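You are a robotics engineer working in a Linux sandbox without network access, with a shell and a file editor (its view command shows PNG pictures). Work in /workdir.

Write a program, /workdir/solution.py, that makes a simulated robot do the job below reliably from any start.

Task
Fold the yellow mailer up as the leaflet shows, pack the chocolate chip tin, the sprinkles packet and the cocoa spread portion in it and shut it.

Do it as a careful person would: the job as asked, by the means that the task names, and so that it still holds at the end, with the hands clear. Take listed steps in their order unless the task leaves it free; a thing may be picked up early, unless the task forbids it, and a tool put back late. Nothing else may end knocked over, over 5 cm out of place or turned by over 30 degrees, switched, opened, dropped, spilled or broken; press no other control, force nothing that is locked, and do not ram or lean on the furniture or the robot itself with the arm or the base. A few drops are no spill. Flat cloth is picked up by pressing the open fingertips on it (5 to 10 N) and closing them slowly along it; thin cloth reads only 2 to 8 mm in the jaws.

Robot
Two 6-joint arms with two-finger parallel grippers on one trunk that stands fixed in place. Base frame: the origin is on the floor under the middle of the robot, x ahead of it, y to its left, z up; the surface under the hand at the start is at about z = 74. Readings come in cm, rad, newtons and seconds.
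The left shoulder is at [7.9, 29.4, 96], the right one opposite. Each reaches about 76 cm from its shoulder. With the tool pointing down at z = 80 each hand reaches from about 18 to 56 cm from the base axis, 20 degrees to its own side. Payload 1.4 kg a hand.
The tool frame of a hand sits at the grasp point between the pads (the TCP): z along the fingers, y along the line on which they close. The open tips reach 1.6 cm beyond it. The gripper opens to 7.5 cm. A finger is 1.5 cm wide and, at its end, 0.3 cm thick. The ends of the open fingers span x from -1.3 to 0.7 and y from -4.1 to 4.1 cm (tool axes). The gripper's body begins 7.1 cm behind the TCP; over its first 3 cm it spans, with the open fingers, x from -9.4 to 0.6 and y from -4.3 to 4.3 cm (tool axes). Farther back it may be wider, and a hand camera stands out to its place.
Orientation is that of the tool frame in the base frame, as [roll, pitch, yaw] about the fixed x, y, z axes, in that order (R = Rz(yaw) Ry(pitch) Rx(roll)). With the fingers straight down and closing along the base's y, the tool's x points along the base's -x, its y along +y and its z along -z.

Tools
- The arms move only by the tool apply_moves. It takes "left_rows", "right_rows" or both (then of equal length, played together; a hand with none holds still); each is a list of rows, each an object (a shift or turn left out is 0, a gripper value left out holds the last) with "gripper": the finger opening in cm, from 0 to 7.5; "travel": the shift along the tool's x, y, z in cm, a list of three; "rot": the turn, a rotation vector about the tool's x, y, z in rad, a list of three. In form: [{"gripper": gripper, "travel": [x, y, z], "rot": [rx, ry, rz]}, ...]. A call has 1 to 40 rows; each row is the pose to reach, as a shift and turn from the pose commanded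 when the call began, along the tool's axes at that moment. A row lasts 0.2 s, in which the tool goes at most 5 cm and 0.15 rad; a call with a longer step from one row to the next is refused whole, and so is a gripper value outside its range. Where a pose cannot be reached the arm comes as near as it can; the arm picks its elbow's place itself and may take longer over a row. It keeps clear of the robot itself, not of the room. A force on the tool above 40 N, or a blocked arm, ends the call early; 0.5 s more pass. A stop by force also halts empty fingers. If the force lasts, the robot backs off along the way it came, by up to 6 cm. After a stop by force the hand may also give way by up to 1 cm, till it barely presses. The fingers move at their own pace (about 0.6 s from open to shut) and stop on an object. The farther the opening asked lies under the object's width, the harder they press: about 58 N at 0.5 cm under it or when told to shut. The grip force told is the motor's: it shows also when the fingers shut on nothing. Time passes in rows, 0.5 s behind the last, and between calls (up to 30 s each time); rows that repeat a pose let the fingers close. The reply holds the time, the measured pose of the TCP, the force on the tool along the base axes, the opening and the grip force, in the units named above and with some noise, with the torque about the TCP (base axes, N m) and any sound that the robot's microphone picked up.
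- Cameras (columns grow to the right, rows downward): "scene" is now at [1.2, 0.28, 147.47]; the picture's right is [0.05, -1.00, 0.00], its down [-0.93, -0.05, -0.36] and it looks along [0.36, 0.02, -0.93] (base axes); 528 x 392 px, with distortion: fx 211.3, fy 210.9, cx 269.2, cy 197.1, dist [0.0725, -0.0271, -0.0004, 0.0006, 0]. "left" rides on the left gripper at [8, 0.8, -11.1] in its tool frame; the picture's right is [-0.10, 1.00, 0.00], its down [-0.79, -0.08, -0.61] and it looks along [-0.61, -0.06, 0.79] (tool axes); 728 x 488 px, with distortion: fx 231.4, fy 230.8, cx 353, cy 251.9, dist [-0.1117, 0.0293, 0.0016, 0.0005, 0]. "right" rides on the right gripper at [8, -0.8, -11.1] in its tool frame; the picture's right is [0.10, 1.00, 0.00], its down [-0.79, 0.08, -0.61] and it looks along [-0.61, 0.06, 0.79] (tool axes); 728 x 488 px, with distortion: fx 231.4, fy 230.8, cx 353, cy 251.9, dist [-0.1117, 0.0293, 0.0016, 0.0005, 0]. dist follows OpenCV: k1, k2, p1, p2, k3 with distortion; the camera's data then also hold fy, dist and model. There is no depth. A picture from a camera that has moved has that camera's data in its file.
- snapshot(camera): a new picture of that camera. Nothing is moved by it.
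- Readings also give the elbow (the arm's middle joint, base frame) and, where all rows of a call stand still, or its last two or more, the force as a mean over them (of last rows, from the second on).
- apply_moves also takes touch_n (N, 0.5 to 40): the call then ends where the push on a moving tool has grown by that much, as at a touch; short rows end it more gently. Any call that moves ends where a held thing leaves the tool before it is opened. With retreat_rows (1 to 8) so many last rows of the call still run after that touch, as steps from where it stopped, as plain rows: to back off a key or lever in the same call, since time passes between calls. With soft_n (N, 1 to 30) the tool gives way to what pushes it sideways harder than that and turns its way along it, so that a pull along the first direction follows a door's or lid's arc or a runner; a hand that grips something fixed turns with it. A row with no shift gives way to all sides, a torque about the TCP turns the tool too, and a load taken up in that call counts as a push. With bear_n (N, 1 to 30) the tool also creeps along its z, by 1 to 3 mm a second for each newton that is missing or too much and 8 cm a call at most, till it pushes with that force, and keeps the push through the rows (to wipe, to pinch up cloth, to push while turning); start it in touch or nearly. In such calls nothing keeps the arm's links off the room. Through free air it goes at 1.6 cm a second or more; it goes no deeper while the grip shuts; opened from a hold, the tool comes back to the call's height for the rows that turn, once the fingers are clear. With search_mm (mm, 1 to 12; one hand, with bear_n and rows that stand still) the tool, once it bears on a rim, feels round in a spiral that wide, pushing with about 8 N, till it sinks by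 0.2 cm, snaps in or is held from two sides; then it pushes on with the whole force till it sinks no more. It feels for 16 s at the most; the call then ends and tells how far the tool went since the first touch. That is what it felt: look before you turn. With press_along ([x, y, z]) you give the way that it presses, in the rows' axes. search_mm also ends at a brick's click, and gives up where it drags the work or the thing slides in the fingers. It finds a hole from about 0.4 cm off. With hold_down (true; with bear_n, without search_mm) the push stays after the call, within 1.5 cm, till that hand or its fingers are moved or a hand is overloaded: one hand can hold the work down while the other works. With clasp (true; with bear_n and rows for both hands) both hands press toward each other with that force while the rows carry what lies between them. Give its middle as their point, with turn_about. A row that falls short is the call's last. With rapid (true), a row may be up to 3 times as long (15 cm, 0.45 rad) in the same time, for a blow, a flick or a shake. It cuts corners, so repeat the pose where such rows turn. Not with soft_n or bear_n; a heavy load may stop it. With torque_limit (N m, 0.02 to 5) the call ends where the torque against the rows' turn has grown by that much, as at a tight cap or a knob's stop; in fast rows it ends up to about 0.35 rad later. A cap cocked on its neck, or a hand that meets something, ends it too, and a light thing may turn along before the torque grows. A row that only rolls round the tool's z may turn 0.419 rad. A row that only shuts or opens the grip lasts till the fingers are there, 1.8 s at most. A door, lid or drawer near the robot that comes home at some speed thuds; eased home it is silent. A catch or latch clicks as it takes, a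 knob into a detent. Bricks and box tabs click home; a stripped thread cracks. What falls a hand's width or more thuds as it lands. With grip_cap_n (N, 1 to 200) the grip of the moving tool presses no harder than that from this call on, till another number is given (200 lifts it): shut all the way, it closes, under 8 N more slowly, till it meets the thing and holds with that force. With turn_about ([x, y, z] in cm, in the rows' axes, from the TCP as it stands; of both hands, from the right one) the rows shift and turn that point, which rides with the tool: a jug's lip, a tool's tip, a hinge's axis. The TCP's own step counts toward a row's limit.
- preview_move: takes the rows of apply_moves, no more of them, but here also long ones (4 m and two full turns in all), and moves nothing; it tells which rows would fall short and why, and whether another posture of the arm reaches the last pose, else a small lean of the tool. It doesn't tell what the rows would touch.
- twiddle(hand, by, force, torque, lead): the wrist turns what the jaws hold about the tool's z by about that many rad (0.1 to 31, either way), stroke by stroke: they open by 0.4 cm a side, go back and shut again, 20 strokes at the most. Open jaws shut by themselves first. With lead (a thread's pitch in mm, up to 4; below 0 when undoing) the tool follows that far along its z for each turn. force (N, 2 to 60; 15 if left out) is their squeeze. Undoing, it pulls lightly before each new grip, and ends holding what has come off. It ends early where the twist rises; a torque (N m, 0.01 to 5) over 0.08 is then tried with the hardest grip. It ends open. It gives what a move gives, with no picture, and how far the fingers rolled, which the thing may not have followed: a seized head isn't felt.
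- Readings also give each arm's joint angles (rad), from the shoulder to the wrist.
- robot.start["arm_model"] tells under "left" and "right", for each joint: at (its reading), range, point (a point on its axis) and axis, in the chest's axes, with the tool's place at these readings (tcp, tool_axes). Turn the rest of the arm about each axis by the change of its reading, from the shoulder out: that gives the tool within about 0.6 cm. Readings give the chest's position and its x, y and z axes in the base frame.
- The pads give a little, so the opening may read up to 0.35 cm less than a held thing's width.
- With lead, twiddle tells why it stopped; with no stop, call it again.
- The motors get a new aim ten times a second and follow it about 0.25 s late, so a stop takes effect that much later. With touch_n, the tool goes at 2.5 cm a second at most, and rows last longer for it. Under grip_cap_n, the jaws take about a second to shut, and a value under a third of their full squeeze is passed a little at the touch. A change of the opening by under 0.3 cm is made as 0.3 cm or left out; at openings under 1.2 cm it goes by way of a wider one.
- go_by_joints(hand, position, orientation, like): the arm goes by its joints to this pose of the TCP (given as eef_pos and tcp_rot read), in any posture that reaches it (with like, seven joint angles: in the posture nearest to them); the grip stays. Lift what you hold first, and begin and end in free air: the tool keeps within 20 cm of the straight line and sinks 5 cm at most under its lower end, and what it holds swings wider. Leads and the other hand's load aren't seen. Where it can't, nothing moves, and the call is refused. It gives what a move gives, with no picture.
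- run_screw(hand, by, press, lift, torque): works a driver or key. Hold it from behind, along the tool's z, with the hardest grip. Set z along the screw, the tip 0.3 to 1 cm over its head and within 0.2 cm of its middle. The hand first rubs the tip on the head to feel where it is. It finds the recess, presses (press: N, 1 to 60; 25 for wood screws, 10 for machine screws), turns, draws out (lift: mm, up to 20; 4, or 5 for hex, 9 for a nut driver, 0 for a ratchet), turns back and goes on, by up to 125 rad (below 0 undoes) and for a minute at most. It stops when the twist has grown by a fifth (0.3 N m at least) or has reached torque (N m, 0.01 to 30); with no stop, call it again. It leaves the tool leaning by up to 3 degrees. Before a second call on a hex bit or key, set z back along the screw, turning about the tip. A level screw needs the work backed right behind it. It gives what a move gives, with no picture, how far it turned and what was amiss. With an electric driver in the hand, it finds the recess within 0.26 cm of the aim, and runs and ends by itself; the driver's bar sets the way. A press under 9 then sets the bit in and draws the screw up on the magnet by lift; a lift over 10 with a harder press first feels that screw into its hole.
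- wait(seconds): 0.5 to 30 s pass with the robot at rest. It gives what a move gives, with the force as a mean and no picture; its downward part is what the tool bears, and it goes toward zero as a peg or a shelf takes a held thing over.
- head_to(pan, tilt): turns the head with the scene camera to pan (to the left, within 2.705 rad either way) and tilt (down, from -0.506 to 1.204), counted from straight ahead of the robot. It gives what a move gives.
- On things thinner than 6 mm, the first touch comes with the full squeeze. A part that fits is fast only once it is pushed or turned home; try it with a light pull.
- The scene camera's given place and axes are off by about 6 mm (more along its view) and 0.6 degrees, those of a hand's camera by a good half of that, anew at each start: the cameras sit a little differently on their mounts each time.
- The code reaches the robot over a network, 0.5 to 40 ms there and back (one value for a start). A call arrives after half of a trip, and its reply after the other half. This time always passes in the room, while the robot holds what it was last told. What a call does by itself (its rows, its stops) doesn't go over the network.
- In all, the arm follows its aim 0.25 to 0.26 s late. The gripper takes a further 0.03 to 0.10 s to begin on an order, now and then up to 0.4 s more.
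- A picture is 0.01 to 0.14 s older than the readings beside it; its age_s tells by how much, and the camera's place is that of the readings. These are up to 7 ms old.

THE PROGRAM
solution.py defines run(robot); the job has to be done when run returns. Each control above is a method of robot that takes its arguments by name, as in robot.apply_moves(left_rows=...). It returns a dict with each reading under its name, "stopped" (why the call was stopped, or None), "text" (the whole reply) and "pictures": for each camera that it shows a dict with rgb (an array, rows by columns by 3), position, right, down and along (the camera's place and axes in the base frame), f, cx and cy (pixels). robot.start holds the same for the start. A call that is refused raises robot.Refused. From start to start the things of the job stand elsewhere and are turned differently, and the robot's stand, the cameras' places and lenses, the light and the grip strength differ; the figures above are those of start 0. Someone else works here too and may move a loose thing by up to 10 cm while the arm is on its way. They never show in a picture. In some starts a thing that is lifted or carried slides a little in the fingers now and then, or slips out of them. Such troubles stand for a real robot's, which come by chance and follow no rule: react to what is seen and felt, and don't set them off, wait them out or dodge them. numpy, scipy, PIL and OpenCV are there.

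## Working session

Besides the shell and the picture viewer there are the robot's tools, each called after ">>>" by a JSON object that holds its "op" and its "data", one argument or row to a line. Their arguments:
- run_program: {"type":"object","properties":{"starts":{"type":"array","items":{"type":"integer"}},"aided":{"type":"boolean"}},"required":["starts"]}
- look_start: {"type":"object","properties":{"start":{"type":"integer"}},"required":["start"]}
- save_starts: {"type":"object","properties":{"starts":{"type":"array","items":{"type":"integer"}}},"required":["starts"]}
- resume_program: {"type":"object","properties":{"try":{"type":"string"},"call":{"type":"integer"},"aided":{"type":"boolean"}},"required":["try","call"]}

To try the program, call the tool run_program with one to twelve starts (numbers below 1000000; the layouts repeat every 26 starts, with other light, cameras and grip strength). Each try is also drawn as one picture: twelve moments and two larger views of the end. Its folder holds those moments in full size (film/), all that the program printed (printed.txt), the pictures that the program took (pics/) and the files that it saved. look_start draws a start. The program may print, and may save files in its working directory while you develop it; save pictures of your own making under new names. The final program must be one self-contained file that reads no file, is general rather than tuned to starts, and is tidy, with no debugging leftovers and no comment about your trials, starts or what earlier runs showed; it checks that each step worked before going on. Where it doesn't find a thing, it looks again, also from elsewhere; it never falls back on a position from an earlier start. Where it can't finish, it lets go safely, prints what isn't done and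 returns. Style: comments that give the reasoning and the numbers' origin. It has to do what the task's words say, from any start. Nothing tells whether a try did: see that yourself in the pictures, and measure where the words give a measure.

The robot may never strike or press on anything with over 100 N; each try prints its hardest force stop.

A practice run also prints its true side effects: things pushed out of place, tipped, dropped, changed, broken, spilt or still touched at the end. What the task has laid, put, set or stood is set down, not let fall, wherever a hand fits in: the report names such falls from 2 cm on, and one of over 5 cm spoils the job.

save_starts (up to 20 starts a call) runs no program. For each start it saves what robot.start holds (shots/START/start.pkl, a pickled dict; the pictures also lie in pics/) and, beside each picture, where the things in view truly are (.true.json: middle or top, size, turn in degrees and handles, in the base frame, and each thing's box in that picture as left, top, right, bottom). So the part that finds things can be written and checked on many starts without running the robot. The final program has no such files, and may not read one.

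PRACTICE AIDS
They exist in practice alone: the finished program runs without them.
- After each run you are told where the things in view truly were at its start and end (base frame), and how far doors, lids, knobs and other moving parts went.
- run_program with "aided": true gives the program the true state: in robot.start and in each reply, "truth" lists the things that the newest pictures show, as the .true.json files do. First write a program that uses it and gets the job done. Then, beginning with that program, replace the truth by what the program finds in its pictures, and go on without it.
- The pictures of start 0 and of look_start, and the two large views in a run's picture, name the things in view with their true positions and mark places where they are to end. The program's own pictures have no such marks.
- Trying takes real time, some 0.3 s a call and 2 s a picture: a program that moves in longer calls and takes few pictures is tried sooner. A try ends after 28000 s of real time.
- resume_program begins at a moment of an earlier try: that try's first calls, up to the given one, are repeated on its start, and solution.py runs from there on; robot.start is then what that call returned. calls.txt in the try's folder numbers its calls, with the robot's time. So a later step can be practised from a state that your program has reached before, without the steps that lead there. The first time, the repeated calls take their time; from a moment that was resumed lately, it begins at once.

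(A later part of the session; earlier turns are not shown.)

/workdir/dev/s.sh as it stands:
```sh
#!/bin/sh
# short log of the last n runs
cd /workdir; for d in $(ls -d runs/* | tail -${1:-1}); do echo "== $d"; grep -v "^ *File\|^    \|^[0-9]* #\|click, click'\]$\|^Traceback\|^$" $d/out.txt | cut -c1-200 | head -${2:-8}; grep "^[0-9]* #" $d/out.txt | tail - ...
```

>>> {"op": "run_program", "data": {
  "starts": [52,54,60,63,64,65,67,69],
  "aided": true
}}

```text
start 52: the program ran to its end; ended at 948 s after 806 calls; force stops 0; side effects: none; picture: runs/084_start52/film.png
truly, at the start (base frame, cm): yellow mailer middle [48.3, 9.7, 74.1], turned -168.0 degrees; chocolate chip tin middle [39.1, -17.9, 75.1], turned 157.0 degrees; yellow mailer inside top [48.4, 9.3, 74.2], turned -168.0 degrees; sprinkles packet middle [63.9, -23.0, 75.0], turned 111.0 degrees; cocoa spread portion middle [52.9, 41.4, 74.9], turned 156.0 degrees; yellow mailer right back ear middle [38.6, -1.1, 74.1], turned to 0.0 degrees (shut 90.0, open 0.0); yellow mailer right lid wing middle [41.3, -9.5, 74.1], turned to 0.0 degrees (shut 90.0, open 0.0); yellow mailer right inner wall middle [29.8, 5.6, 74.1], turned to -0.0 degrees (shut 90.0, open 0.0); yellow mailer right front ear middle [35.0, 15.4, 74.1], turned to -0.0 degrees (shut 90.0, open 0.0); yellow mailer right wall top middle [32.9, 6.3, 74.1], turned to -0.0 degrees (shut 90.0, open 0.0); yellow mailer right outer wall middle [36.0, 7.0, 74.1], turned to -0.0 degrees (shut 90.0, open 0.0); yellow mailer lid middle [52.0, -7.0, 74.1], turned to -0.0 degrees (shut 90.0, open 0.0); yellow mailer back wall middle [50.2, 1.3, 74.1], turned to -0.0 degrees (shut 90.0, open 0.0); yellow mailer front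 wall middle [46.5, 18.1, 74.1], turned to 0.0 degrees (shut 90.0, open 0.0); yellow mailer tuck flap middle [53.8, -15.0, 74.1], turned to -0.0 degrees (shut 90.0, open 0.0); yellow mailer left lid wing middle [62.8, -4.7, 74.1], turned to 0.0 degrees (shut 90.0, open 0.0)
truly, at the end (base frame, cm): spacer ring middle [38.8, 71.0, 75.1], turned -90.0 degrees; yellow mailer left wall top middle [41.9, 10.2, 80.1], turned to 88.4 degrees (shut 90.0, open 0.0); yellow mailer right wall top middle [39.8, -8.4, 80.1], turned to 83.1 degrees (shut 90.0, open 0.0); yellow mailer left outer wall middle [41.9, 10.5, 77.1], turned to 89.6 degrees (shut 90.0, open 0.0); yellow mailer left inner wall middle [41.9, 10.0, 77.2], turned to 91.3 degrees (shut 90.0, open 0.0); yellow mailer right outer wall middle [39.8, -8.6, 77.1], turned to 89.6 degrees (shut 90.0, open 0.0); yellow mailer right inner wall middle [39.8, -8.1, 77.2], turned to 96.7 degrees (shut 90.0, open 0.0); hand tracker middle [65.8, -60.5, 80.2], turned -90.0 degrees; spacer ring middle [38.8, 78.5, 75.1], turned -90.0 degrees; red tracker dock middle [65.8, -60.5, 76.9], turned -90.0 degrees
truly, parts that move: yellow mailer right back ear turns from 90 (shut) to 0 (open) degrees: 0 at the start, -55.2 to 172 on the way, 89.5 at the end; yellow mailer right lid wing turns from 90 (shut) to 0 (open) degrees: 0 at the start, 0 to 165.7 on the way, 95.1 at the end; yellow mailer right inner wall turns from 90 (shut) to 0 (open) degrees: -0 at the start, -0 to 108.1 on the way, 96.7 at the end; yellow mailer right front ear turns from 90 (shut) to 0 (open) degrees: -0 at the start, -8.9 to 160.6 on the way, 89.5 at the end; yellow mailer right wall top turns from 90 (shut) to 0 (open) degrees: -0 at the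 start, -0.2 to 100.1 on the way, 83.1 at the end; yellow mailer right outer wall turns from 90 (shut) to 0 (open) degrees: -0 at the start, -0 to 90.4 on the way, 89.6 at the end; yellow mailer lid turns from 90 (shut) to 0 (open) degrees: -0 at the start, -3.5 to 91 on the way, 91 at the end; yellow mailer back wall turns from 90 (shut) to 0 (open) degrees: -0 at the start, -0.2 to 159.6 on the way, 91.2 at the end

start 54: the program ran to its end; ended at 956 s after 796 calls; force stops 0; side effects: none; picture: runs/084_start54/film.png
truly, at the start (base frame, cm): yellow mailer middle [42.1, -3.7, 74.1], turned -89.0 degrees; chocolate chip tin middle [38.4, -33.7, 75.1], turned -120.0 degrees; yellow mailer inside top [42.5, -3.7, 74.2], turned -89.0 degrees; sprinkles packet middle [56.4, -26.1, 75.0], turned -97.0 degrees; cocoa spread portion middle [38.7, 35.4, 74.9], turned 151.0 degrees; yellow mailer left front ear middle [33.3, 7.9, 74.1], turned to -0.0 degrees (shut 90.0, open 0.0); yellow mailer right front ear middle [33.9, -15.7, 74.1], turned to -0.0 degrees (shut 90.0, open 0.0); yellow mailer front wall middle [33.5, -3.9, 74.1], turned to 0.0 degrees (shut 90.0, open 0.0); yellow mailer right outer wall middle [42.4, -16.3, 74.1], turned to -0.0 degrees (shut 90.0, open 0.0); yellow mailer left outer wall middle [41.8, 8.9, 74.1], turned to -0.0 degrees (shut 90.0, open 0.0); yellow mailer right wall top middle [42.5, -19.5, 74.1], turned to 0.0 degrees (shut 90.0, open 0.0); yellow mailer left wall top middle [41.7, 12.1, 74.1], turned to 0.0 degrees (shut 90.0, open 0.0); yellow mailer right inner wall middle [42.5, -22.7, 74.1], turned to 0.0 degrees (shut 90.0, open 0.0); yellow mailer left inner wall middle [41.6, 15.3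, 74.1], turned to 0.0 degrees (shut 90.0, open 0.0); yellow mailer right back ear middle [50.8, -15.3, 74.1], turned to 0.0 degrees (shut 90.0, open 0.0); yellow mailer left back ear middle [50.2, 8.3, 74.1], turned to 0.0 degrees (shut 90.0, open 0.0)
truly, at the end (base frame, cm): spacer ring middle [33.8, 66.0, 75.1], turned -90.0 degrees; spacer ring middle [33.8, 73.5, 75.1], turned -90.0 degrees; yellow mailer left wall top middle [42.6, 10.8, 80.1], turned to 92.0 degrees (shut 90.0, open 0.0); yellow mailer right wall top middle [41.0, -7.8, 80.1], turned to 86.4 degrees (shut 90.0, open 0.0); yellow mailer left outer wall middle [42.6, 11.1, 77.1], turned to 89.6 degrees (shut 90.0, open 0.0); medium tier middle [46.3, 72.0, 75.5], turned -90.0 degrees; yellow mailer left inner wall middle [42.6, 10.6, 77.1], turned to 87.3 degrees (shut 90.0, open 0.0); yellow mailer left lid wing middle [42.5, 10.1, 77.6], turned to 92.7 degrees (shut 90.0, open 0.0); yellow mailer right outer wall middle [41.0, -8.1, 77.1], turned to 89.6 degrees (shut 90.0, open 0.0); yellow mailer right inner wall middle [41.0, -7.6, 77.2], turned to 93.5 degrees (shut 90.0, open 0.0); hand tracker middle [60.8, -65.5, 80.2], turned -90.0 degrees; red tracker dock middle [60.8, -65.5, 76.9], turned -90.0 degrees; spacer ring middle [33.8, 81.0, 75.1], turned -90.0 degrees
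truly, parts that move: yellow mailer left front ear turns from 90 (shut) to 0 (open) degrees: -0 at the start, -8.8 to 154.3 on the way, 89.5 at the end; yellow mailer right front ear turns from 90 (shut) to 0 (open) degrees: -0 at the start, -8.8 to 162.8 on the way, 89.5 at the end; yellow mailer front wall turns from 90 (shut) to 0 (open) degrees: 0 at the start, 0 to 142.1 on the way, 89.2 at the end; yellow mailer right outer wall turns from 90 (shut) to 0 (open) degrees: -0 at the start, -0 to 90.4 on the way, 89.6 at the end; yellow mailer left outer wall turns from 90 (shut) to 0 (open) degrees: -0 at the start, -0 to 90.4 on the way, 89.6 at the end; yellow mailer right wall top turns from 90 (shut) to 0 (open) degrees: 0 at the start, -0.2 to 101 on the way, 86.4 at the end; yellow mailer left wall top turns from 90 (shut) to 0 (open) degrees: 0 at the start, -0.1 to 96.1 on the way, 92 at the end; yellow mailer right inner wall turns from 90 (shut) to 0 (open) degrees: 0 at the start, 0 to 108.2 on the way, 93.5 at the end

start 60: the program ran to its end; ended at 788 s after 679 calls; force stops 0; side effects: none; picture: runs/084_start60/film.png
truly, at the start (base frame, cm): yellow mailer middle [39.4, 11.4, 74.1], turned -107.0 degrees; chocolate chip tin middle [44.9, -18.3, 75.1], turned -42.0 degrees; yellow mailer inside top [39.7, 11.2, 74.2], turned -107.0 degrees; sprinkles packet middle [63.8, -24.7, 75.0], turned 116.0 degrees; cocoa spread portion middle [42.9, 41.3, 74.9], turned -165.0 degrees; yellow mailer front wall middle [31.2, 13.8, 74.1], turned to 0.0 degrees (shut 90.0, open 0.0); yellow mailer left front ear middle [34.7, 25.1, 74.1], turned to -0.0 degrees (shut 90.0, open 0.0); yellow mailer right front ear middle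 [27.9, 2.5, 74.1], turned to -0.0 degrees (shut 90.0, open 0.0); yellow mailer left outer wall middle [43.0, 23.4, 74.1], turned to -0.0 degrees (shut 90.0, open 0.0); yellow mailer left wall top middle [43.9, 26.5, 74.1], turned to 0.0 degrees (shut 90.0, open 0.0); yellow mailer right outer wall middle [35.7, -0.7, 74.1], turned to -0.0 degrees (shut 90.0, open 0.0); yellow mailer left inner wall middle [44.8, 29.6, 74.1], turned to 0.0 degrees (shut 90.0, open 0.0); yellow mailer back wall middle [47.6, 8.9, 74.1], turned to -0.0 degrees (shut 90.0, open 0.0); yellow mailer right wall top middle [34.8, -3.8, 74.1], turned to 0.0 degrees (shut 90.0, open 0.0); yellow mailer left back ear middle [50.8, 20.2, 74.1], turned to 0.0 degrees (shut 90.0, open 0.0); yellow mailer right inner wall middle [33.9, -6.8, 74.1], turned to 0.0 degrees (shut 90.0, open 0.0)
truly, at the end (base frame, cm): yellow mailer middle [42.3, 0.0, 74.1], turned -90.0 degrees; chocolate chip tin middle [41.6, -0.3, 75.3], turned -50.0 degrees; yellow mailer inside top [42.7, 0.0, 74.2], turned -90.0 degrees; sprinkles packet middle [30.6, -40.5, 75.0], turned 75.0 degrees; cocoa spread portion middle [42.9, 41.3, 74.9], turned -165.0 degrees; hand tracker middle [60.8, -55.5, 80.2], turned -90.0 degrees; yellow mailer left lid wing middle [47.9, 11.0, 85.7], turned to 0.6 degrees (shut 90.0, open 0.0); yellow mailer right lid wing middle [48.1, -11.0, 85.7], turned to 0.1 degrees (shut 90.0, open 0.0); red tracker dock middle [60.8, -55.5, 76.9], turned -90.0 degrees; yellow mailer left wall top middle [42.2, 9.3, 80.1], turned to 89.8 degrees (shut 90.0, open 0.0); yellow mailer right wall top middle [42.3, -9.4, 80.1], turned to 91.2 degrees (shut 90.0, open 0.0); yellow mailer left outer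 wall middle [42.2, 9.6, 77.1], turned to 89.5 degrees (shut 90.0, open 0.0); yellow mailer right outer wall middle [42.3, -9.6, 77.1], turned to 89.6 degrees (shut 90.0, open 0.0); yellow mailer left inner wall middle [42.2, 9.1, 77.2], turned to 89.5 degrees (shut 90.0, open 0.0); yellow mailer right inner wall middle [42.3, -9.2, 77.1], turned to 89.2 degrees (shut 90.0, open 0.0); spacer ring middle [33.8, 76.0, 75.1], turned -90.0 degrees
truly, parts that move: yellow mailer front wall turns from 90 (shut) to 0 (open) degrees: 0 at the start, 0 to 143.3 on the way, 89.9 at the end; yellow mailer left front ear turns from 90 (shut) to 0 (open) degrees: -0 at the start, -11.1 to 153.6 on the way, 89.5 at the end; yellow mailer right front ear turns from 90 (shut) to 0 (open) degrees: -0 at the start, -11.1 to 157 on the way, 89.5 at the end; yellow mailer left outer wall turns from 90 (shut) to 0 (open) degrees: -0 at the start, -0.2 to 90.4 on the way, 89.5 at the end; yellow mailer left wall top turns from 90 (shut) to 0 (open) degrees: 0 at the start, -0.1 to 93.7 on the way, 89.8 at the end; yellow mailer right outer wall turns from 90 (shut) to 0 (open) degrees: -0 at the start, -0 to 90.4 on the way, 89.6 at the end; yellow mailer left inner wall turns from 90 (shut) to 0 (open) degrees: 0 at the start, 0 to 108.7 on the way, 89.5 at the end; yellow mailer back wall turns from 90 (shut) to 0 (open) degrees: -0 at the start, -0.1 to 155.7 on the way, 89.3 at the end

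start 63: the program ran to its end; ended at 915 s after 769 calls; force stops 0; side effects: none; picture: runs/084_start63/film.png
truly, at the start (base frame, cm): yellow mailer middle [45.4, 17.1, 74.1], turned -149.0 degrees; chocolate chip tin middle [44.7, -16.3, 75.1], turned 58.0 degrees; yellow mailer inside top [45.6, 16.8, 74.2], turned -149.0 degrees; sprinkles packet middle [36.0, -6.3, 75.0], turned 112.0 degrees; cocoa spread portion middle [44.6, 41.9, 74.9], turned 153.0 degrees; yellow mailer right inner wall middle [29.1, 7.5, 74.1], turned to -0.0 degrees (shut 90.0, open 0.0); yellow mailer right wall top middle [31.8, 9.1, 74.1], turned to -0.0 degrees (shut 90.0, open 0.0); yellow mailer right back ear middle [39.6, 3.9, 74.1], turned to 0.0 degrees (shut 90.0, open 0.0); yellow mailer right outer wall middle [34.6, 10.7, 74.1], turned to -0.0 degrees (shut 90.0, open 0.0); yellow mailer right lid wing middle [44.7, -3.3, 74.1], turned to 0.0 degrees (shut 90.0, open 0.0); yellow mailer right front ear middle [31.0, 18.4, 74.1], turned to -0.0 degrees (shut 90.0, open 0.0); yellow mailer front wall middle [41.1, 24.5, 74.1], turned to 0.0 degrees (shut 90.0, open 0.0); yellow mailer back wall middle [49.8, 9.7, 74.1], turned to -0.0 degrees (shut 90.0, open 0.0); yellow mailer lid middle [54.1, 2.4, 74.1], turned to -0.0 degrees (shut 90.0, open 0.0); yellow mailer left front ear middle [51.3, 30.4, 74.1], turned to -0.0 degrees (shut 90.0, open 0.0); yellow mailer tuck flap middle [58.3, -4.6, 74.1], turned to -0.0 degrees (shut 90.0, open 0.0)
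truly, at the end (base frame, cm): yellow mailer left wall top middle [42.6, 9.4, 80.1], turned to 90.2 degrees (shut 90.0, open 0.0); yellow mailer right wall top middle [41.7, -9.3, 80.1], turned to 90.4 degrees (shut 90.0, open 0.0); yellow mailer left outer wall middle [42.6, 9.7, 77.1], turned to 89.6 degrees (shut 90.0, open 0.0); yellow mailer left inner wall middle [42.6, 9.2, 77.2], turned to 89.5 degrees (shut 90.0, open 0.0); yellow mailer right outer wall middle [41.7, -9.5, 77.1], turned to 89.6 degrees (shut 90.0, open 0.0); hand tracker middle [65.8, -55.5, 80.2], turned -90.0 degrees; yellow mailer right inner wall middle [41.7, -9.0, 77.1], turned to 89.0 degrees (shut 90.0, open 0.0); spacer ring middle [38.8, 76.0, 75.1], turned -90.0 degrees; red tracker dock middle [65.8, -55.5, 76.9], turned -90.0 degrees
truly, parts that move: yellow mailer right inner wall turns from 90 (shut) to 0 (open) degrees: -0 at the start, -0 to 101 on the way, 89 at the end; yellow mailer right wall top turns from 90 (shut) to 0 (open) degrees: -0 at the start, -0.2 to 97.1 on the way, 90.4 at the end; yellow mailer right back ear turns from 90 (shut) to 0 (open) degrees: 0 at the start, -60.2 to 171.4 on the way, 89.5 at the end; yellow mailer right outer wall turns from 90 (shut) to 0 (open) degrees: -0 at the start, -0.1 to 90.4 on the way, 89.6 at the end; yellow mailer right lid wing turns from 90 (shut) to 0 (open) degrees: 0 at the start, -0.4 to 170.9 on the way, 96.2 at the end; yellow mailer right front ear turns from 90 (shut) to 0 (open) degrees: -0 at the start, -5 to 162.8 on the way, 89.5 at the end; yellow mailer front wall turns from 90 (shut) to 0 (open) degrees: 0 at the start, 0 to 140.1 on the way, 89.2 at the end; yellow mailer back wall turns from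 90 (shut) to 0 (open) degrees: -0 at the start, -0.1 to 161 on the way, 91.2 at the end

start 64: the program ran to its end; ended at 933 s after 787 calls; force stops 0; side effects: none; picture: runs/084_start64/film.png
truly, at the start (base frame, cm): yellow mailer middle [43.1, 13.3, 74.1], turned -99.0 degrees; chocolate chip tin middle [35.9, -16.0, 75.1], turned 55.0 degrees; yellow mailer inside top [43.5, 13.2, 74.2], turned -99.0 degrees; sprinkles packet middle [46.5, -22.1, 75.0], turned -143.0 degrees; cocoa spread portion middle [43.7, 45.3, 74.9], turned 34.0 degrees; yellow mailer left front ear middle [36.8, 26.3, 74.1], turned to -0.0 degrees (shut 90.0, open 0.0); yellow mailer front wall middle [34.7, 14.7, 74.1], turned to 0.0 degrees (shut 90.0, open 0.0); yellow mailer left outer wall middle [45.2, 25.7, 74.1], turned to -0.0 degrees (shut 90.0, open 0.0); yellow mailer left wall top middle [45.8, 28.9, 74.1], turned to 0.0 degrees (shut 90.0, open 0.0); yellow mailer left inner wall middle [46.3, 32.0, 74.1], turned to 0.0 degrees (shut 90.0, open 0.0); yellow mailer right front ear middle [32.9, 3.0, 74.1], turned to -0.0 degrees (shut 90.0, open 0.0); yellow mailer left back ear middle [53.4, 23.5, 74.1], turned to 0.0 degrees (shut 90.0, open 0.0); yellow mailer back wall middle [51.6, 11.9, 74.1], turned to -0.0 degrees (shut 90.0, open 0.0); yellow mailer right outer wall middle [41.1, 0.9, 74.1], turned to -0.0 degrees (shut 90.0, open 0.0); hand tracker middle [65.8, -55.5, 80.2], turned -90.0 degrees; red tracker dock middle [65.8, -55.5, 76.9], turned -90.0 degrees
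truly, at the end (base frame, cm): yellow mailer left wall top middle [42.2, 10.7, 80.1], turned to 89.2 degrees (shut 90.0, open 0.0); yellow mailer left outer wall middle [42.2, 10.9, 77.1], turned to 89.6 degrees (shut 90.0, open 0.0); yellow mailer left inner wall middle [42.2, 10.4, 77.2], turned to 90.1 degrees (shut 90.0, open 0.0); yellow mailer left lid wing middle [42.1, 9.9, 77.6], turned to 94.1 degrees (shut 90.0, open 0.0); yellow mailer right wall top middle [41.2, -8.1, 80.1], turned to 88.3 degrees (shut 90.0, open 0.0); yellow mailer right outer wall middle [41.2, -8.3, 77.1], turned to 89.6 degrees (shut 90.0, open 0.0); hand tracker middle [65.8, -55.5, 80.2], turned -90.0 degrees; yellow mailer right inner wall middle [41.2, -7.8, 77.2], turned to 91.2 degrees (shut 90.0, open 0.0); spacer ring middle [38.8, 76.0, 75.1], turned -90.0 degrees; red tracker dock middle [65.8, -55.5, 76.9], turned -90.0 degrees
truly, parts that move: yellow mailer left front ear turns from 90 (shut) to 0 (open) degrees: -0 at the start, -10.6 to 152.2 on the way, 89.5 at the end; yellow mailer front wall turns from 90 (shut) to 0 (open) degrees: 0 at the start, 0 to 143 on the way, 89.2 at the end; yellow mailer left outer wall turns from 90 (shut) to 0 (open) degrees: -0 at the start, -0.2 to 90.5 on the way, 89.6 at the end; yellow mailer left wall top turns from 90 (shut) to 0 (open) degrees: 0 at the start, -0.1 to 100.6 on the way, 89.2 at the end; yellow mailer left inner wall turns from 90 (shut) to 0 (open) degrees: 0 at the start, 0 to 105.9 on the way, 90.1 at the end; yellow mailer right front ear turns from 90 (shut) to 0 (open) degrees: -0 at the start, -10.6 to 155.6 on the way, 89.5 at the end; yellow mailer left back ear turns from 90 (shut) to 0 (open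) degrees: 0 at the start, -31 to 154.9 on the way, 89.5 at the end; yellow mailer back wall turns from 90 (shut) to 0 (open) degrees: -0 at the start, -0.2 to 162.3 on the way, 91.2 at the end

start 65: the program ran to its end; ended at 963 s after 800 calls; force stops 0; side effects: none; picture: runs/084_start65/film.png
truly, at the start (base frame, cm): yellow mailer middle [47.9, -6.1, 74.1], turned 22.0 degrees; chocolate chip tin middle [39.0, -34.2, 75.1], turned -176.0 degrees; yellow mailer inside top [47.7, -5.7, 74.2], turned 22.0 degrees; sprinkles packet middle [60.7, -26.2, 75.0], turned 64.0 degrees; cocoa spread portion middle [36.9, 41.5, 74.9], turned 164.0 degrees; yellow mailer left front ear middle [40.1, -18.4, 74.1], turned to -0.0 degrees (shut 90.0, open 0.0); yellow mailer left wall top middle [33.2, -12.0, 74.1], turned to -0.0 degrees (shut 90.0, open 0.0); yellow mailer left inner wall middle [30.3, -13.2, 74.1], turned to -0.0 degrees (shut 90.0, open 0.0); yellow mailer left outer wall middle [36.2, -10.8, 74.1], turned to -0.0 degrees (shut 90.0, open 0.0); yellow mailer left lid wing middle [31.2, 5.7, 74.1], turned to 0.0 degrees (shut 90.0, open 0.0); yellow mailer left back ear middle [33.8, -2.7, 74.1], turned to 0.0 degrees (shut 90.0, open 0.0); yellow mailer front wall middle [51.1, -14.1, 74.1], turned to 0.0 degrees (shut 90.0, open 0.0); yellow mailer lid middle [41.5, 9.7, 74.1], turned to -0.0 degrees (shut 90.0, open 0.0); yellow mailer tuck flap middle [38.4, 17.3, 74.1], turned to -0.0 degrees (shut 90.0, open 0.0); yellow mailer back wall middle [44.7, 1.9, 74.1], turned to -0.0 degrees (shut 90.0, open 0.0); yellow mailer right front ear middle [62.0, -9.5, 74.1], turned to -0.0 degrees (shut 90.0, open 0.0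)
truly, at the end (base frame, cm): yellow mailer left wall top middle [44.4, 11.1, 80.1], turned to 86.4 degrees (shut 90.0, open 0.0); yellow mailer left outer wall middle [44.4, 11.3, 77.1], turned to 89.6 degrees (shut 90.0, open 0.0); yellow mailer left inner wall middle [44.3, 10.9, 77.2], turned to 93.3 degrees (shut 90.0, open 0.0); yellow mailer right wall top middle [42.3, -7.5, 80.1], turned to 87.7 degrees (shut 90.0, open 0.0); spacer ring middle [38.8, 76.0, 75.1], turned -90.0 degrees; hand tracker middle [65.8, -55.5, 80.2], turned -90.0 degrees; yellow mailer right outer wall middle [42.3, -7.7, 77.1], turned to 89.6 degrees (shut 90.0, open 0.0); yellow mailer right inner wall middle [42.3, -7.3, 77.2], turned to 92.2 degrees (shut 90.0, open 0.0); red tracker dock middle [65.8, -55.5, 76.9], turned -90.0 degrees
truly, parts that move: yellow mailer left front ear turns from 90 (shut) to 0 (open) degrees: -0 at the start, -7.6 to 154.9 on the way, 89.5 at the end; yellow mailer left wall top turns from 90 (shut) to 0 (open) degrees: -0 at the start, -0.1 to 101 on the way, 86.4 at the end; yellow mailer left inner wall turns from 90 (shut) to 0 (open) degrees: -0 at the start, -0 to 106 on the way, 93.3 at the end; yellow mailer left outer wall turns from 90 (shut) to 0 (open) degrees: -0 at the start, -0.1 to 90.4 on the way, 89.6 at the end; yellow mailer left lid wing turns from 90 (shut) to 0 (open) degrees: 0 at the start, 0 to 170.9 on the way, 95.1 at the end; yellow mailer left back ear turns from 90 (shut) to 0 (open) degrees: 0 at the start, -24.5 to 154.8 on the way, 89.5 at the end; yellow mailer front wall turns from 90 (shut) to 0 (open) degrees: 0 at the start, 0 to 141.5 on the way, 89.2 at the end; yellow mailer lid turns from 90 (shut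) to 0 (open) degrees: -0 at the start, -2.7 to 91 on the way, 91 at the end

start 67: the program ran to its end; ended at 977 s after 817 calls; force stops 0; side effects: none; picture: runs/084_start67/film.png
truly, at the start (base frame, cm): yellow mailer middle [37.2, 1.2, 74.1], turned -66.0 degrees; chocolate chip tin middle [46.8, -27.8, 75.1], turned 84.0 degrees; yellow mailer inside top [37.5, 1.4, 74.2], turned -66.0 degrees; sprinkles packet middle [57.4, -20.3, 75.0], turned 140.0 degrees; cocoa spread portion middle [56.3, 27.4, 74.9], turned -164.0 degrees; yellow mailer left front ear middle [24.7, 8.6, 74.1], turned to -0.0 degrees (shut 90.0, open 0.0); yellow mailer left outer wall middle [32.1, 12.7, 74.1], turned to -0.0 degrees (shut 90.0, open 0.0); yellow mailer left wall top middle [30.8, 15.7, 74.1], turned to 0.0 degrees (shut 90.0, open 0.0); yellow mailer front wall middle [29.3, -2.2, 74.1], turned to 0.0 degrees (shut 90.0, open 0.0); yellow mailer left inner wall middle [29.5, 18.6, 74.1], turned to 0.0 degrees (shut 90.0, open 0.0); yellow mailer left back ear middle [40.1, 15.4, 74.1], turned to 0.0 degrees (shut 90.0, open 0.0); yellow mailer back wall middle [45.0, 4.7, 74.1], turned to -0.0 degrees (shut 90.0, open 0.0); yellow mailer right front ear middle [34.2, -13.0, 74.1], turned to -0.0 degrees (shut 90.0, open 0.0); yellow mailer right outer wall middle [42.2, -10.3, 74.1], turned to -0.0 degrees (shut 90.0, open 0.0); yellow mailer left lid wing middle [48.5, 18.2, 74.1], turned to 0.0 degrees (shut 90.0, open 0.0); yellow mailer lid middle [52.8, 8.1, 74.1], turned to -0.0 degrees (shut 90.0, open 0.0)
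truly, at the end (base frame, cm): hand tracker middle [60.8, -55.5, 80.2], turned -90.0 degrees; yellow mailer left wall top middle [41.2, 10.2, 80.1], turned to 84.5 degrees (shut 90.0, open 0.0); red tracker dock middle [60.8, -55.5, 76.9], turned -90.0 degrees; yellow mailer left outer wall middle [41.2, 10.4, 77.1], turned to 89.6 degrees (shut 90.0, open 0.0); yellow mailer left inner wall middle [41.2, 9.9, 77.2], turned to 94.7 degrees (shut 90.0, open 0.0); yellow mailer right wall top middle [40.5, -8.5, 80.1], turned to 92.2 degrees (shut 90.0, open 0.0); yellow mailer right outer wall middle [40.5, -8.8, 77.1], turned to 89.6 degrees (shut 90.0, open 0.0); spacer ring middle [33.8, 76.0, 75.1], turned -90.0 degrees; yellow mailer right inner wall middle [40.5, -8.3, 77.1], turned to 87.6 degrees (shut 90.0, open 0.0); yellow mailer right lid wing middle [40.5, -7.8, 77.6], turned to 93.3 degrees (shut 90.0, open 0.0); hand tracker middle [60.8, -67.5, 80.2], turned -90.0 degrees; yellow tracker dock middle [60.8, -67.5, 76.9], turned -90.0 degrees
truly, parts that move: yellow mailer left front ear turns from 90 (shut) to 0 (open) degrees: -0 at the start, -11.8 to 149.5 on the way, 89.5 at the end; yellow mailer left outer wall turns from 90 (shut) to 0 (open) degrees: -0 at the start, -0.1 to 90.4 on the way, 89.6 at the end; yellow mailer left wall top turns from 90 (shut) to 0 (open) degrees: 0 at the start, 0 to 99.2 on the way, 84.5 at the end; yellow mailer front wall turns from 90 (shut) to 0 (open) degrees: 0 at the start, 0 to 143.7 on the way, 89.2 at the end; yellow mailer left inner wall turns from 90 (shut) to 0 (open) degrees: 0 at the start, 0 to 108.4 on the way, 94.7 at the end; yellow mailer left back ear turns from 90 (shut) to 0 (open)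 degrees: 0 at the start, -25.3 to 156.7 on the way, 89.5 at the end; yellow mailer back wall turns from 90 (shut) to 0 (open) degrees: -0 at the start, -0.1 to 159.5 on the way, 91.2 at the end; yellow mailer right front ear turns from 90 (shut) to 0 (open) degrees: -0 at the start, -11.8 to 156.6 on the way, 89.5 at the end

start 69: the program ran to its end; ended at 1049 s after 904 calls; force stops 0; side effects: none; picture: runs/084_start69/film.png
truly, at the start (base frame, cm): yellow mailer middle [43.0, -14.4, 74.1], turned -95.0 degrees; chocolate chip tin middle [68.0, -25.6, 75.3], turned 170.0 degrees; yellow mailer inside top [43.4, -14.5, 74.2], turned -95.0 degrees; sprinkles packet middle [57.2, -27.6, 75.2], turned 41.0 degrees; cocoa spread portion middle [46.2, 23.2, 74.9], turned 175.0 degrees; yellow mailer left front ear middle [35.6, -2.0, 74.1], turned to -0.0 degrees (shut 90.0, open 0.0); yellow mailer right front ear middle [33.6, -25.5, 74.1], turned to 0.0 degrees (shut 90.0, open 0.0); yellow mailer front wall middle [34.5, -13.7, 74.1], turned to -0.0 degrees (shut 90.0, open 0.0); yellow mailer right outer wall middle [42.0, -27.0, 74.1], turned to 0.0 degrees (shut 90.0, open 0.0); yellow mailer left inner wall middle [44.6, 4.5, 74.1], turned to -0.0 degrees (shut 90.0, open 0.0); yellow mailer left wall top middle [44.3, 1.3, 74.1], turned to -0.0 degrees (shut 90.0, open 0.0); yellow mailer right wall top middle [41.7, -30.2, 74.1], turned to -0.0 degrees (shut 90.0, open 0.0); yellow mailer left outer wall middle [44.1, -1.9, 74.1], turned to -0.0 degrees (shut 90.0, open 0.0); yellow mailer right inner wall middle [41.4, -33.4, 74.1], turned to -0.0 degrees (shut 90.0, open 0.0); yellow mailer right back ear middle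 [50.4, -26.9, 74.1], turned to 0.0 degrees (shut 90.0, open 0.0); yellow mailer back wall middle [51.6, -15.2, 74.1], turned to -0.0 degrees (shut 90.0, open 0.0)
truly, at the end (base frame, cm): yellow mailer middle [44.7, -2.6, 74.1], turned -91.0 degrees; chocolate chip tin middle [47.7, -3.4, 75.3], turned 151.0 degrees; sprinkles packet middle [46.8, -8.1, 75.2], turned 87.0 degrees; cocoa spread portion middle [47.5, 2.9, 75.1], turned -91.0 degrees; spacer ring middle [38.8, 66.0, 75.1], turned -90.0 degrees; yellow mailer right wall top middle [44.6, -11.9, 80.1], turned to 87.2 degrees (shut 90.0, open 0.0); yellow mailer right lid wing middle [44.2, -11.0, 81.3], turned to 97.3 degrees (shut 90.0, open 0.0); yellow mailer right outer wall middle [44.6, -12.2, 77.1], turned to 89.6 degrees (shut 90.0, open 0.0); spacer ring middle [38.8, 73.5, 75.1], turned -90.0 degrees; yellow mailer left lid wing middle [44.4, 6.3, 81.3], turned to 87.9 degrees (shut 90.0, open 0.0); yellow mailer left wall top middle [44.9, 6.8, 80.1], turned to 96.8 degrees (shut 90.0, open 0.0); medium tier middle [51.3, 72.0, 75.5], turned -90.0 degrees; yellow mailer tuck flap middle [38.6, -2.5, 85.0], turned to 58.0 degrees (shut 90.0, open 0.0); yellow mailer left outer wall middle [44.9, 7.0, 77.1], turned to 89.6 degrees (shut 90.0, open 0.0); yellow mailer lid middle [45.6, -2.6, 83.1], turned to 55.5 degrees (shut 90.0, open 0.0); hand tracker middle [65.8, -65.5, 80.2], turned -90.0 degrees
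truly, parts that move: yellow mailer left front ear turns from 90 (shut) to 0 (open) degrees: -0 at the start, -12.1 to 155.2 on the way, 89.5 at the end; yellow mailer right front ear turns from 90 (shut) to 0 (open) degrees: 0 at the start, -12.1 to 155.8 on the way, 89.5 at the end; yellow mailer front wall turns from 90 (shut) to 0 (open) degrees: -0 at the start, -0 to 143.8 on the way, 91 at the end; yellow mailer right outer wall turns from 90 (shut) to 0 (open) degrees: 0 at the start, 0 to 90.4 on the way, 89.6 at the end; yellow mailer left inner wall turns from 90 (shut) to 0 (open) degrees: -0 at the start, -0 to 105.2 on the way, 83.5 at the end; yellow mailer left wall top turns from 90 (shut) to 0 (open) degrees: -0 at the start, -0.1 to 96.9 on the way, 96.8 at the end; yellow mailer right wall top turns from 90 (shut) to 0 (open) degrees: -0 at the start, -0.2 to 99 on the way, 87.2 at the end; yellow mailer left outer wall turns from 90 (shut) to 0 (open) degrees: -0 at the start, -0.2 to 90.5 on the way, 89.6 at the end
```

```bash
cd /workdir; sh dev/s.sh 8
```

```text
== runs/084_start52
17 #806 t948 shut lid (40.8,0.9)-96 e0.1/-0 w+=95? lid=91/95? flap=89? w-=98/100?  in[0.4 3.1 1.2] -131 t0  in[5.2 2.2 1.1] 178 t0  in[-5.7  2.7  1. ] 178 t0
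== runs/084_start54
17 #796 t956 shut lid (41.8,1.5)-95 e0.8/0 w-=93/97 lid=91/94? w+=91? flap=89?  in[0.9 3.  1.2] -46 t0  in[5.3 2.2 1.1] 0 t0  in[-5.2  2.6  1. ] -178 t0
== runs/084_start60
   ! 44 stopped in row 3 (right hand): the held thing left the tool; the commanded pose is now the measured one ['stopped in row 3 (right hand): the held thing left the tool; the commanded pose is now
   TROUBLE #44 put the chocolate chip tin aside stopped in row 3 (right hand): the held thing left the tool; the commanded pose is now the measured one ['park', 'pick_up', 'move', 'play']
   AGAIN #79 put the chocolate chip tin aside (39.4,11.4)-107 e0.5/-0   at[43.2, -17.0, 75.1] -38.0 t0
   TROUBLE #458 roll and lock the left side the back wall leans out []
   AGAIN #477 roll and lock the left side (42.7,-3.0)-87 e0.4/0 front=86? fe-=88? fe+=90 back=82? be-=92? be+=88/92
   TROUBLE #636 pack the sprinkles packet the sprinkles packet is out of reach ['pack']
   AGAIN #655 pack the sprinkles packet (42.3,0.0)-90 e0.4/0   at[30.6, -40.5, 75.0] 75.0 t0
   TROUBLE #660 pack the sprinkles packet an arm has no room for its path ['pack', 'park', 'pick_up', 'move', 'play']
12 #679 t788 pack sprinkles packet (42.3,0.0)-90 e0.4/0   at[30.6, -40.5, 75.0] 75.0 t0
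== runs/084_start63
17 #769 t915 shut lid (42.2,0.1)-93 e0.6/0 w+=96? lid=91/95? flap=89? w-=95?  in[0.6 2.8 1.2] 137 t0  in[5.5 2.  1.1] 179 t0  in[-5.6  2.5  1. ] -180 t0
== runs/084_start64
17 #787 t933 shut lid (41.7,1.3)-93 e0.1/0 w-=94/97 lid=91/93? w+=96? flap=89?  in[0.9 2.8 1.2] 129 t0  in[5.3 2.1 1.1] -2 t0  in[-5.3  2.6  1. ] 0 t0
== runs/084_start65
17 #800 t963 shut lid (43.3,1.8)-96 e0.5/-0 w-=95/99? lid=91/95? flap=89? w+=92?  in[0.7 3.  1.2] -99 t0  in[5.3 2.2 1.1] 179 t0  in[-5.5  2.7  1. ] 179 t0
== runs/084_start67
   TROUBLE #42 put the chocolate chip tin aside the fingers missed the chocolate chip tin ['park']
   AGAIN #61 put the chocolate chip tin aside (37.2,1.2)-66 e0.5/-0   at[51.7, -24.4, 75.1] 84.0 t0
17 #817 t977 shut lid (40.8,0.8)-92 e0.4/-0 w-=91/95? lid=91/95? flap=89? w+=93/96  in[0.7 3.  1.2] 152 t0  in[5.2 2.2 1.1] 178 t0  in[-5.5  2.7  1. ] 0 t0
== runs/084_start69
   TROUBLE #423 roll and lock the left side the back wall leans out []
   AGAIN #442 roll and lock the left side (42.5,-3.0)-87 e0.6/0 fe-=89? fe+=89 front=86? be+=90/94 back=82? be-=89?
   AGAIN #874 shut the lid (44.7,-2.6)-91 e0.6/0 w+=97 w-=88/85 lid=56 flap=54
   TROUBLE #884 shut the lid 8.195876436113618 is not a number from 0 to 7.5 ['shut_lid', 'follow', 'move', 'play', 'send', 'call', 'call']
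<run_path>.Failed: 8.195876436113618 is not a number from 0 to 7.5
17 #903 t1048 shut lid (44.7,-2.6)-91 e0.6/0 w+=97 w-=88/85 lid=56 flap=58  in[0.7 3.  1.2] -118 t0  in[5.5 2.2 1.1] 178 t0  in[-5.5  2.7  1. ] 0 t0
```

```bash
cd /workdir && wc -l src/*.py && ls runs | tail -12
```

```text
  255 src/a_geometry.py
  385 src/b_vision.py
   69 src/b_vision_items.py
  286 src/c_motion.py
  827 src/e_job.py
 1822 total
081_start60
081_start63
082_start8
083_start8
084_start52
084_start54
084_start60
084_start63
084_start64
084_start65
084_start67
084_start69
```

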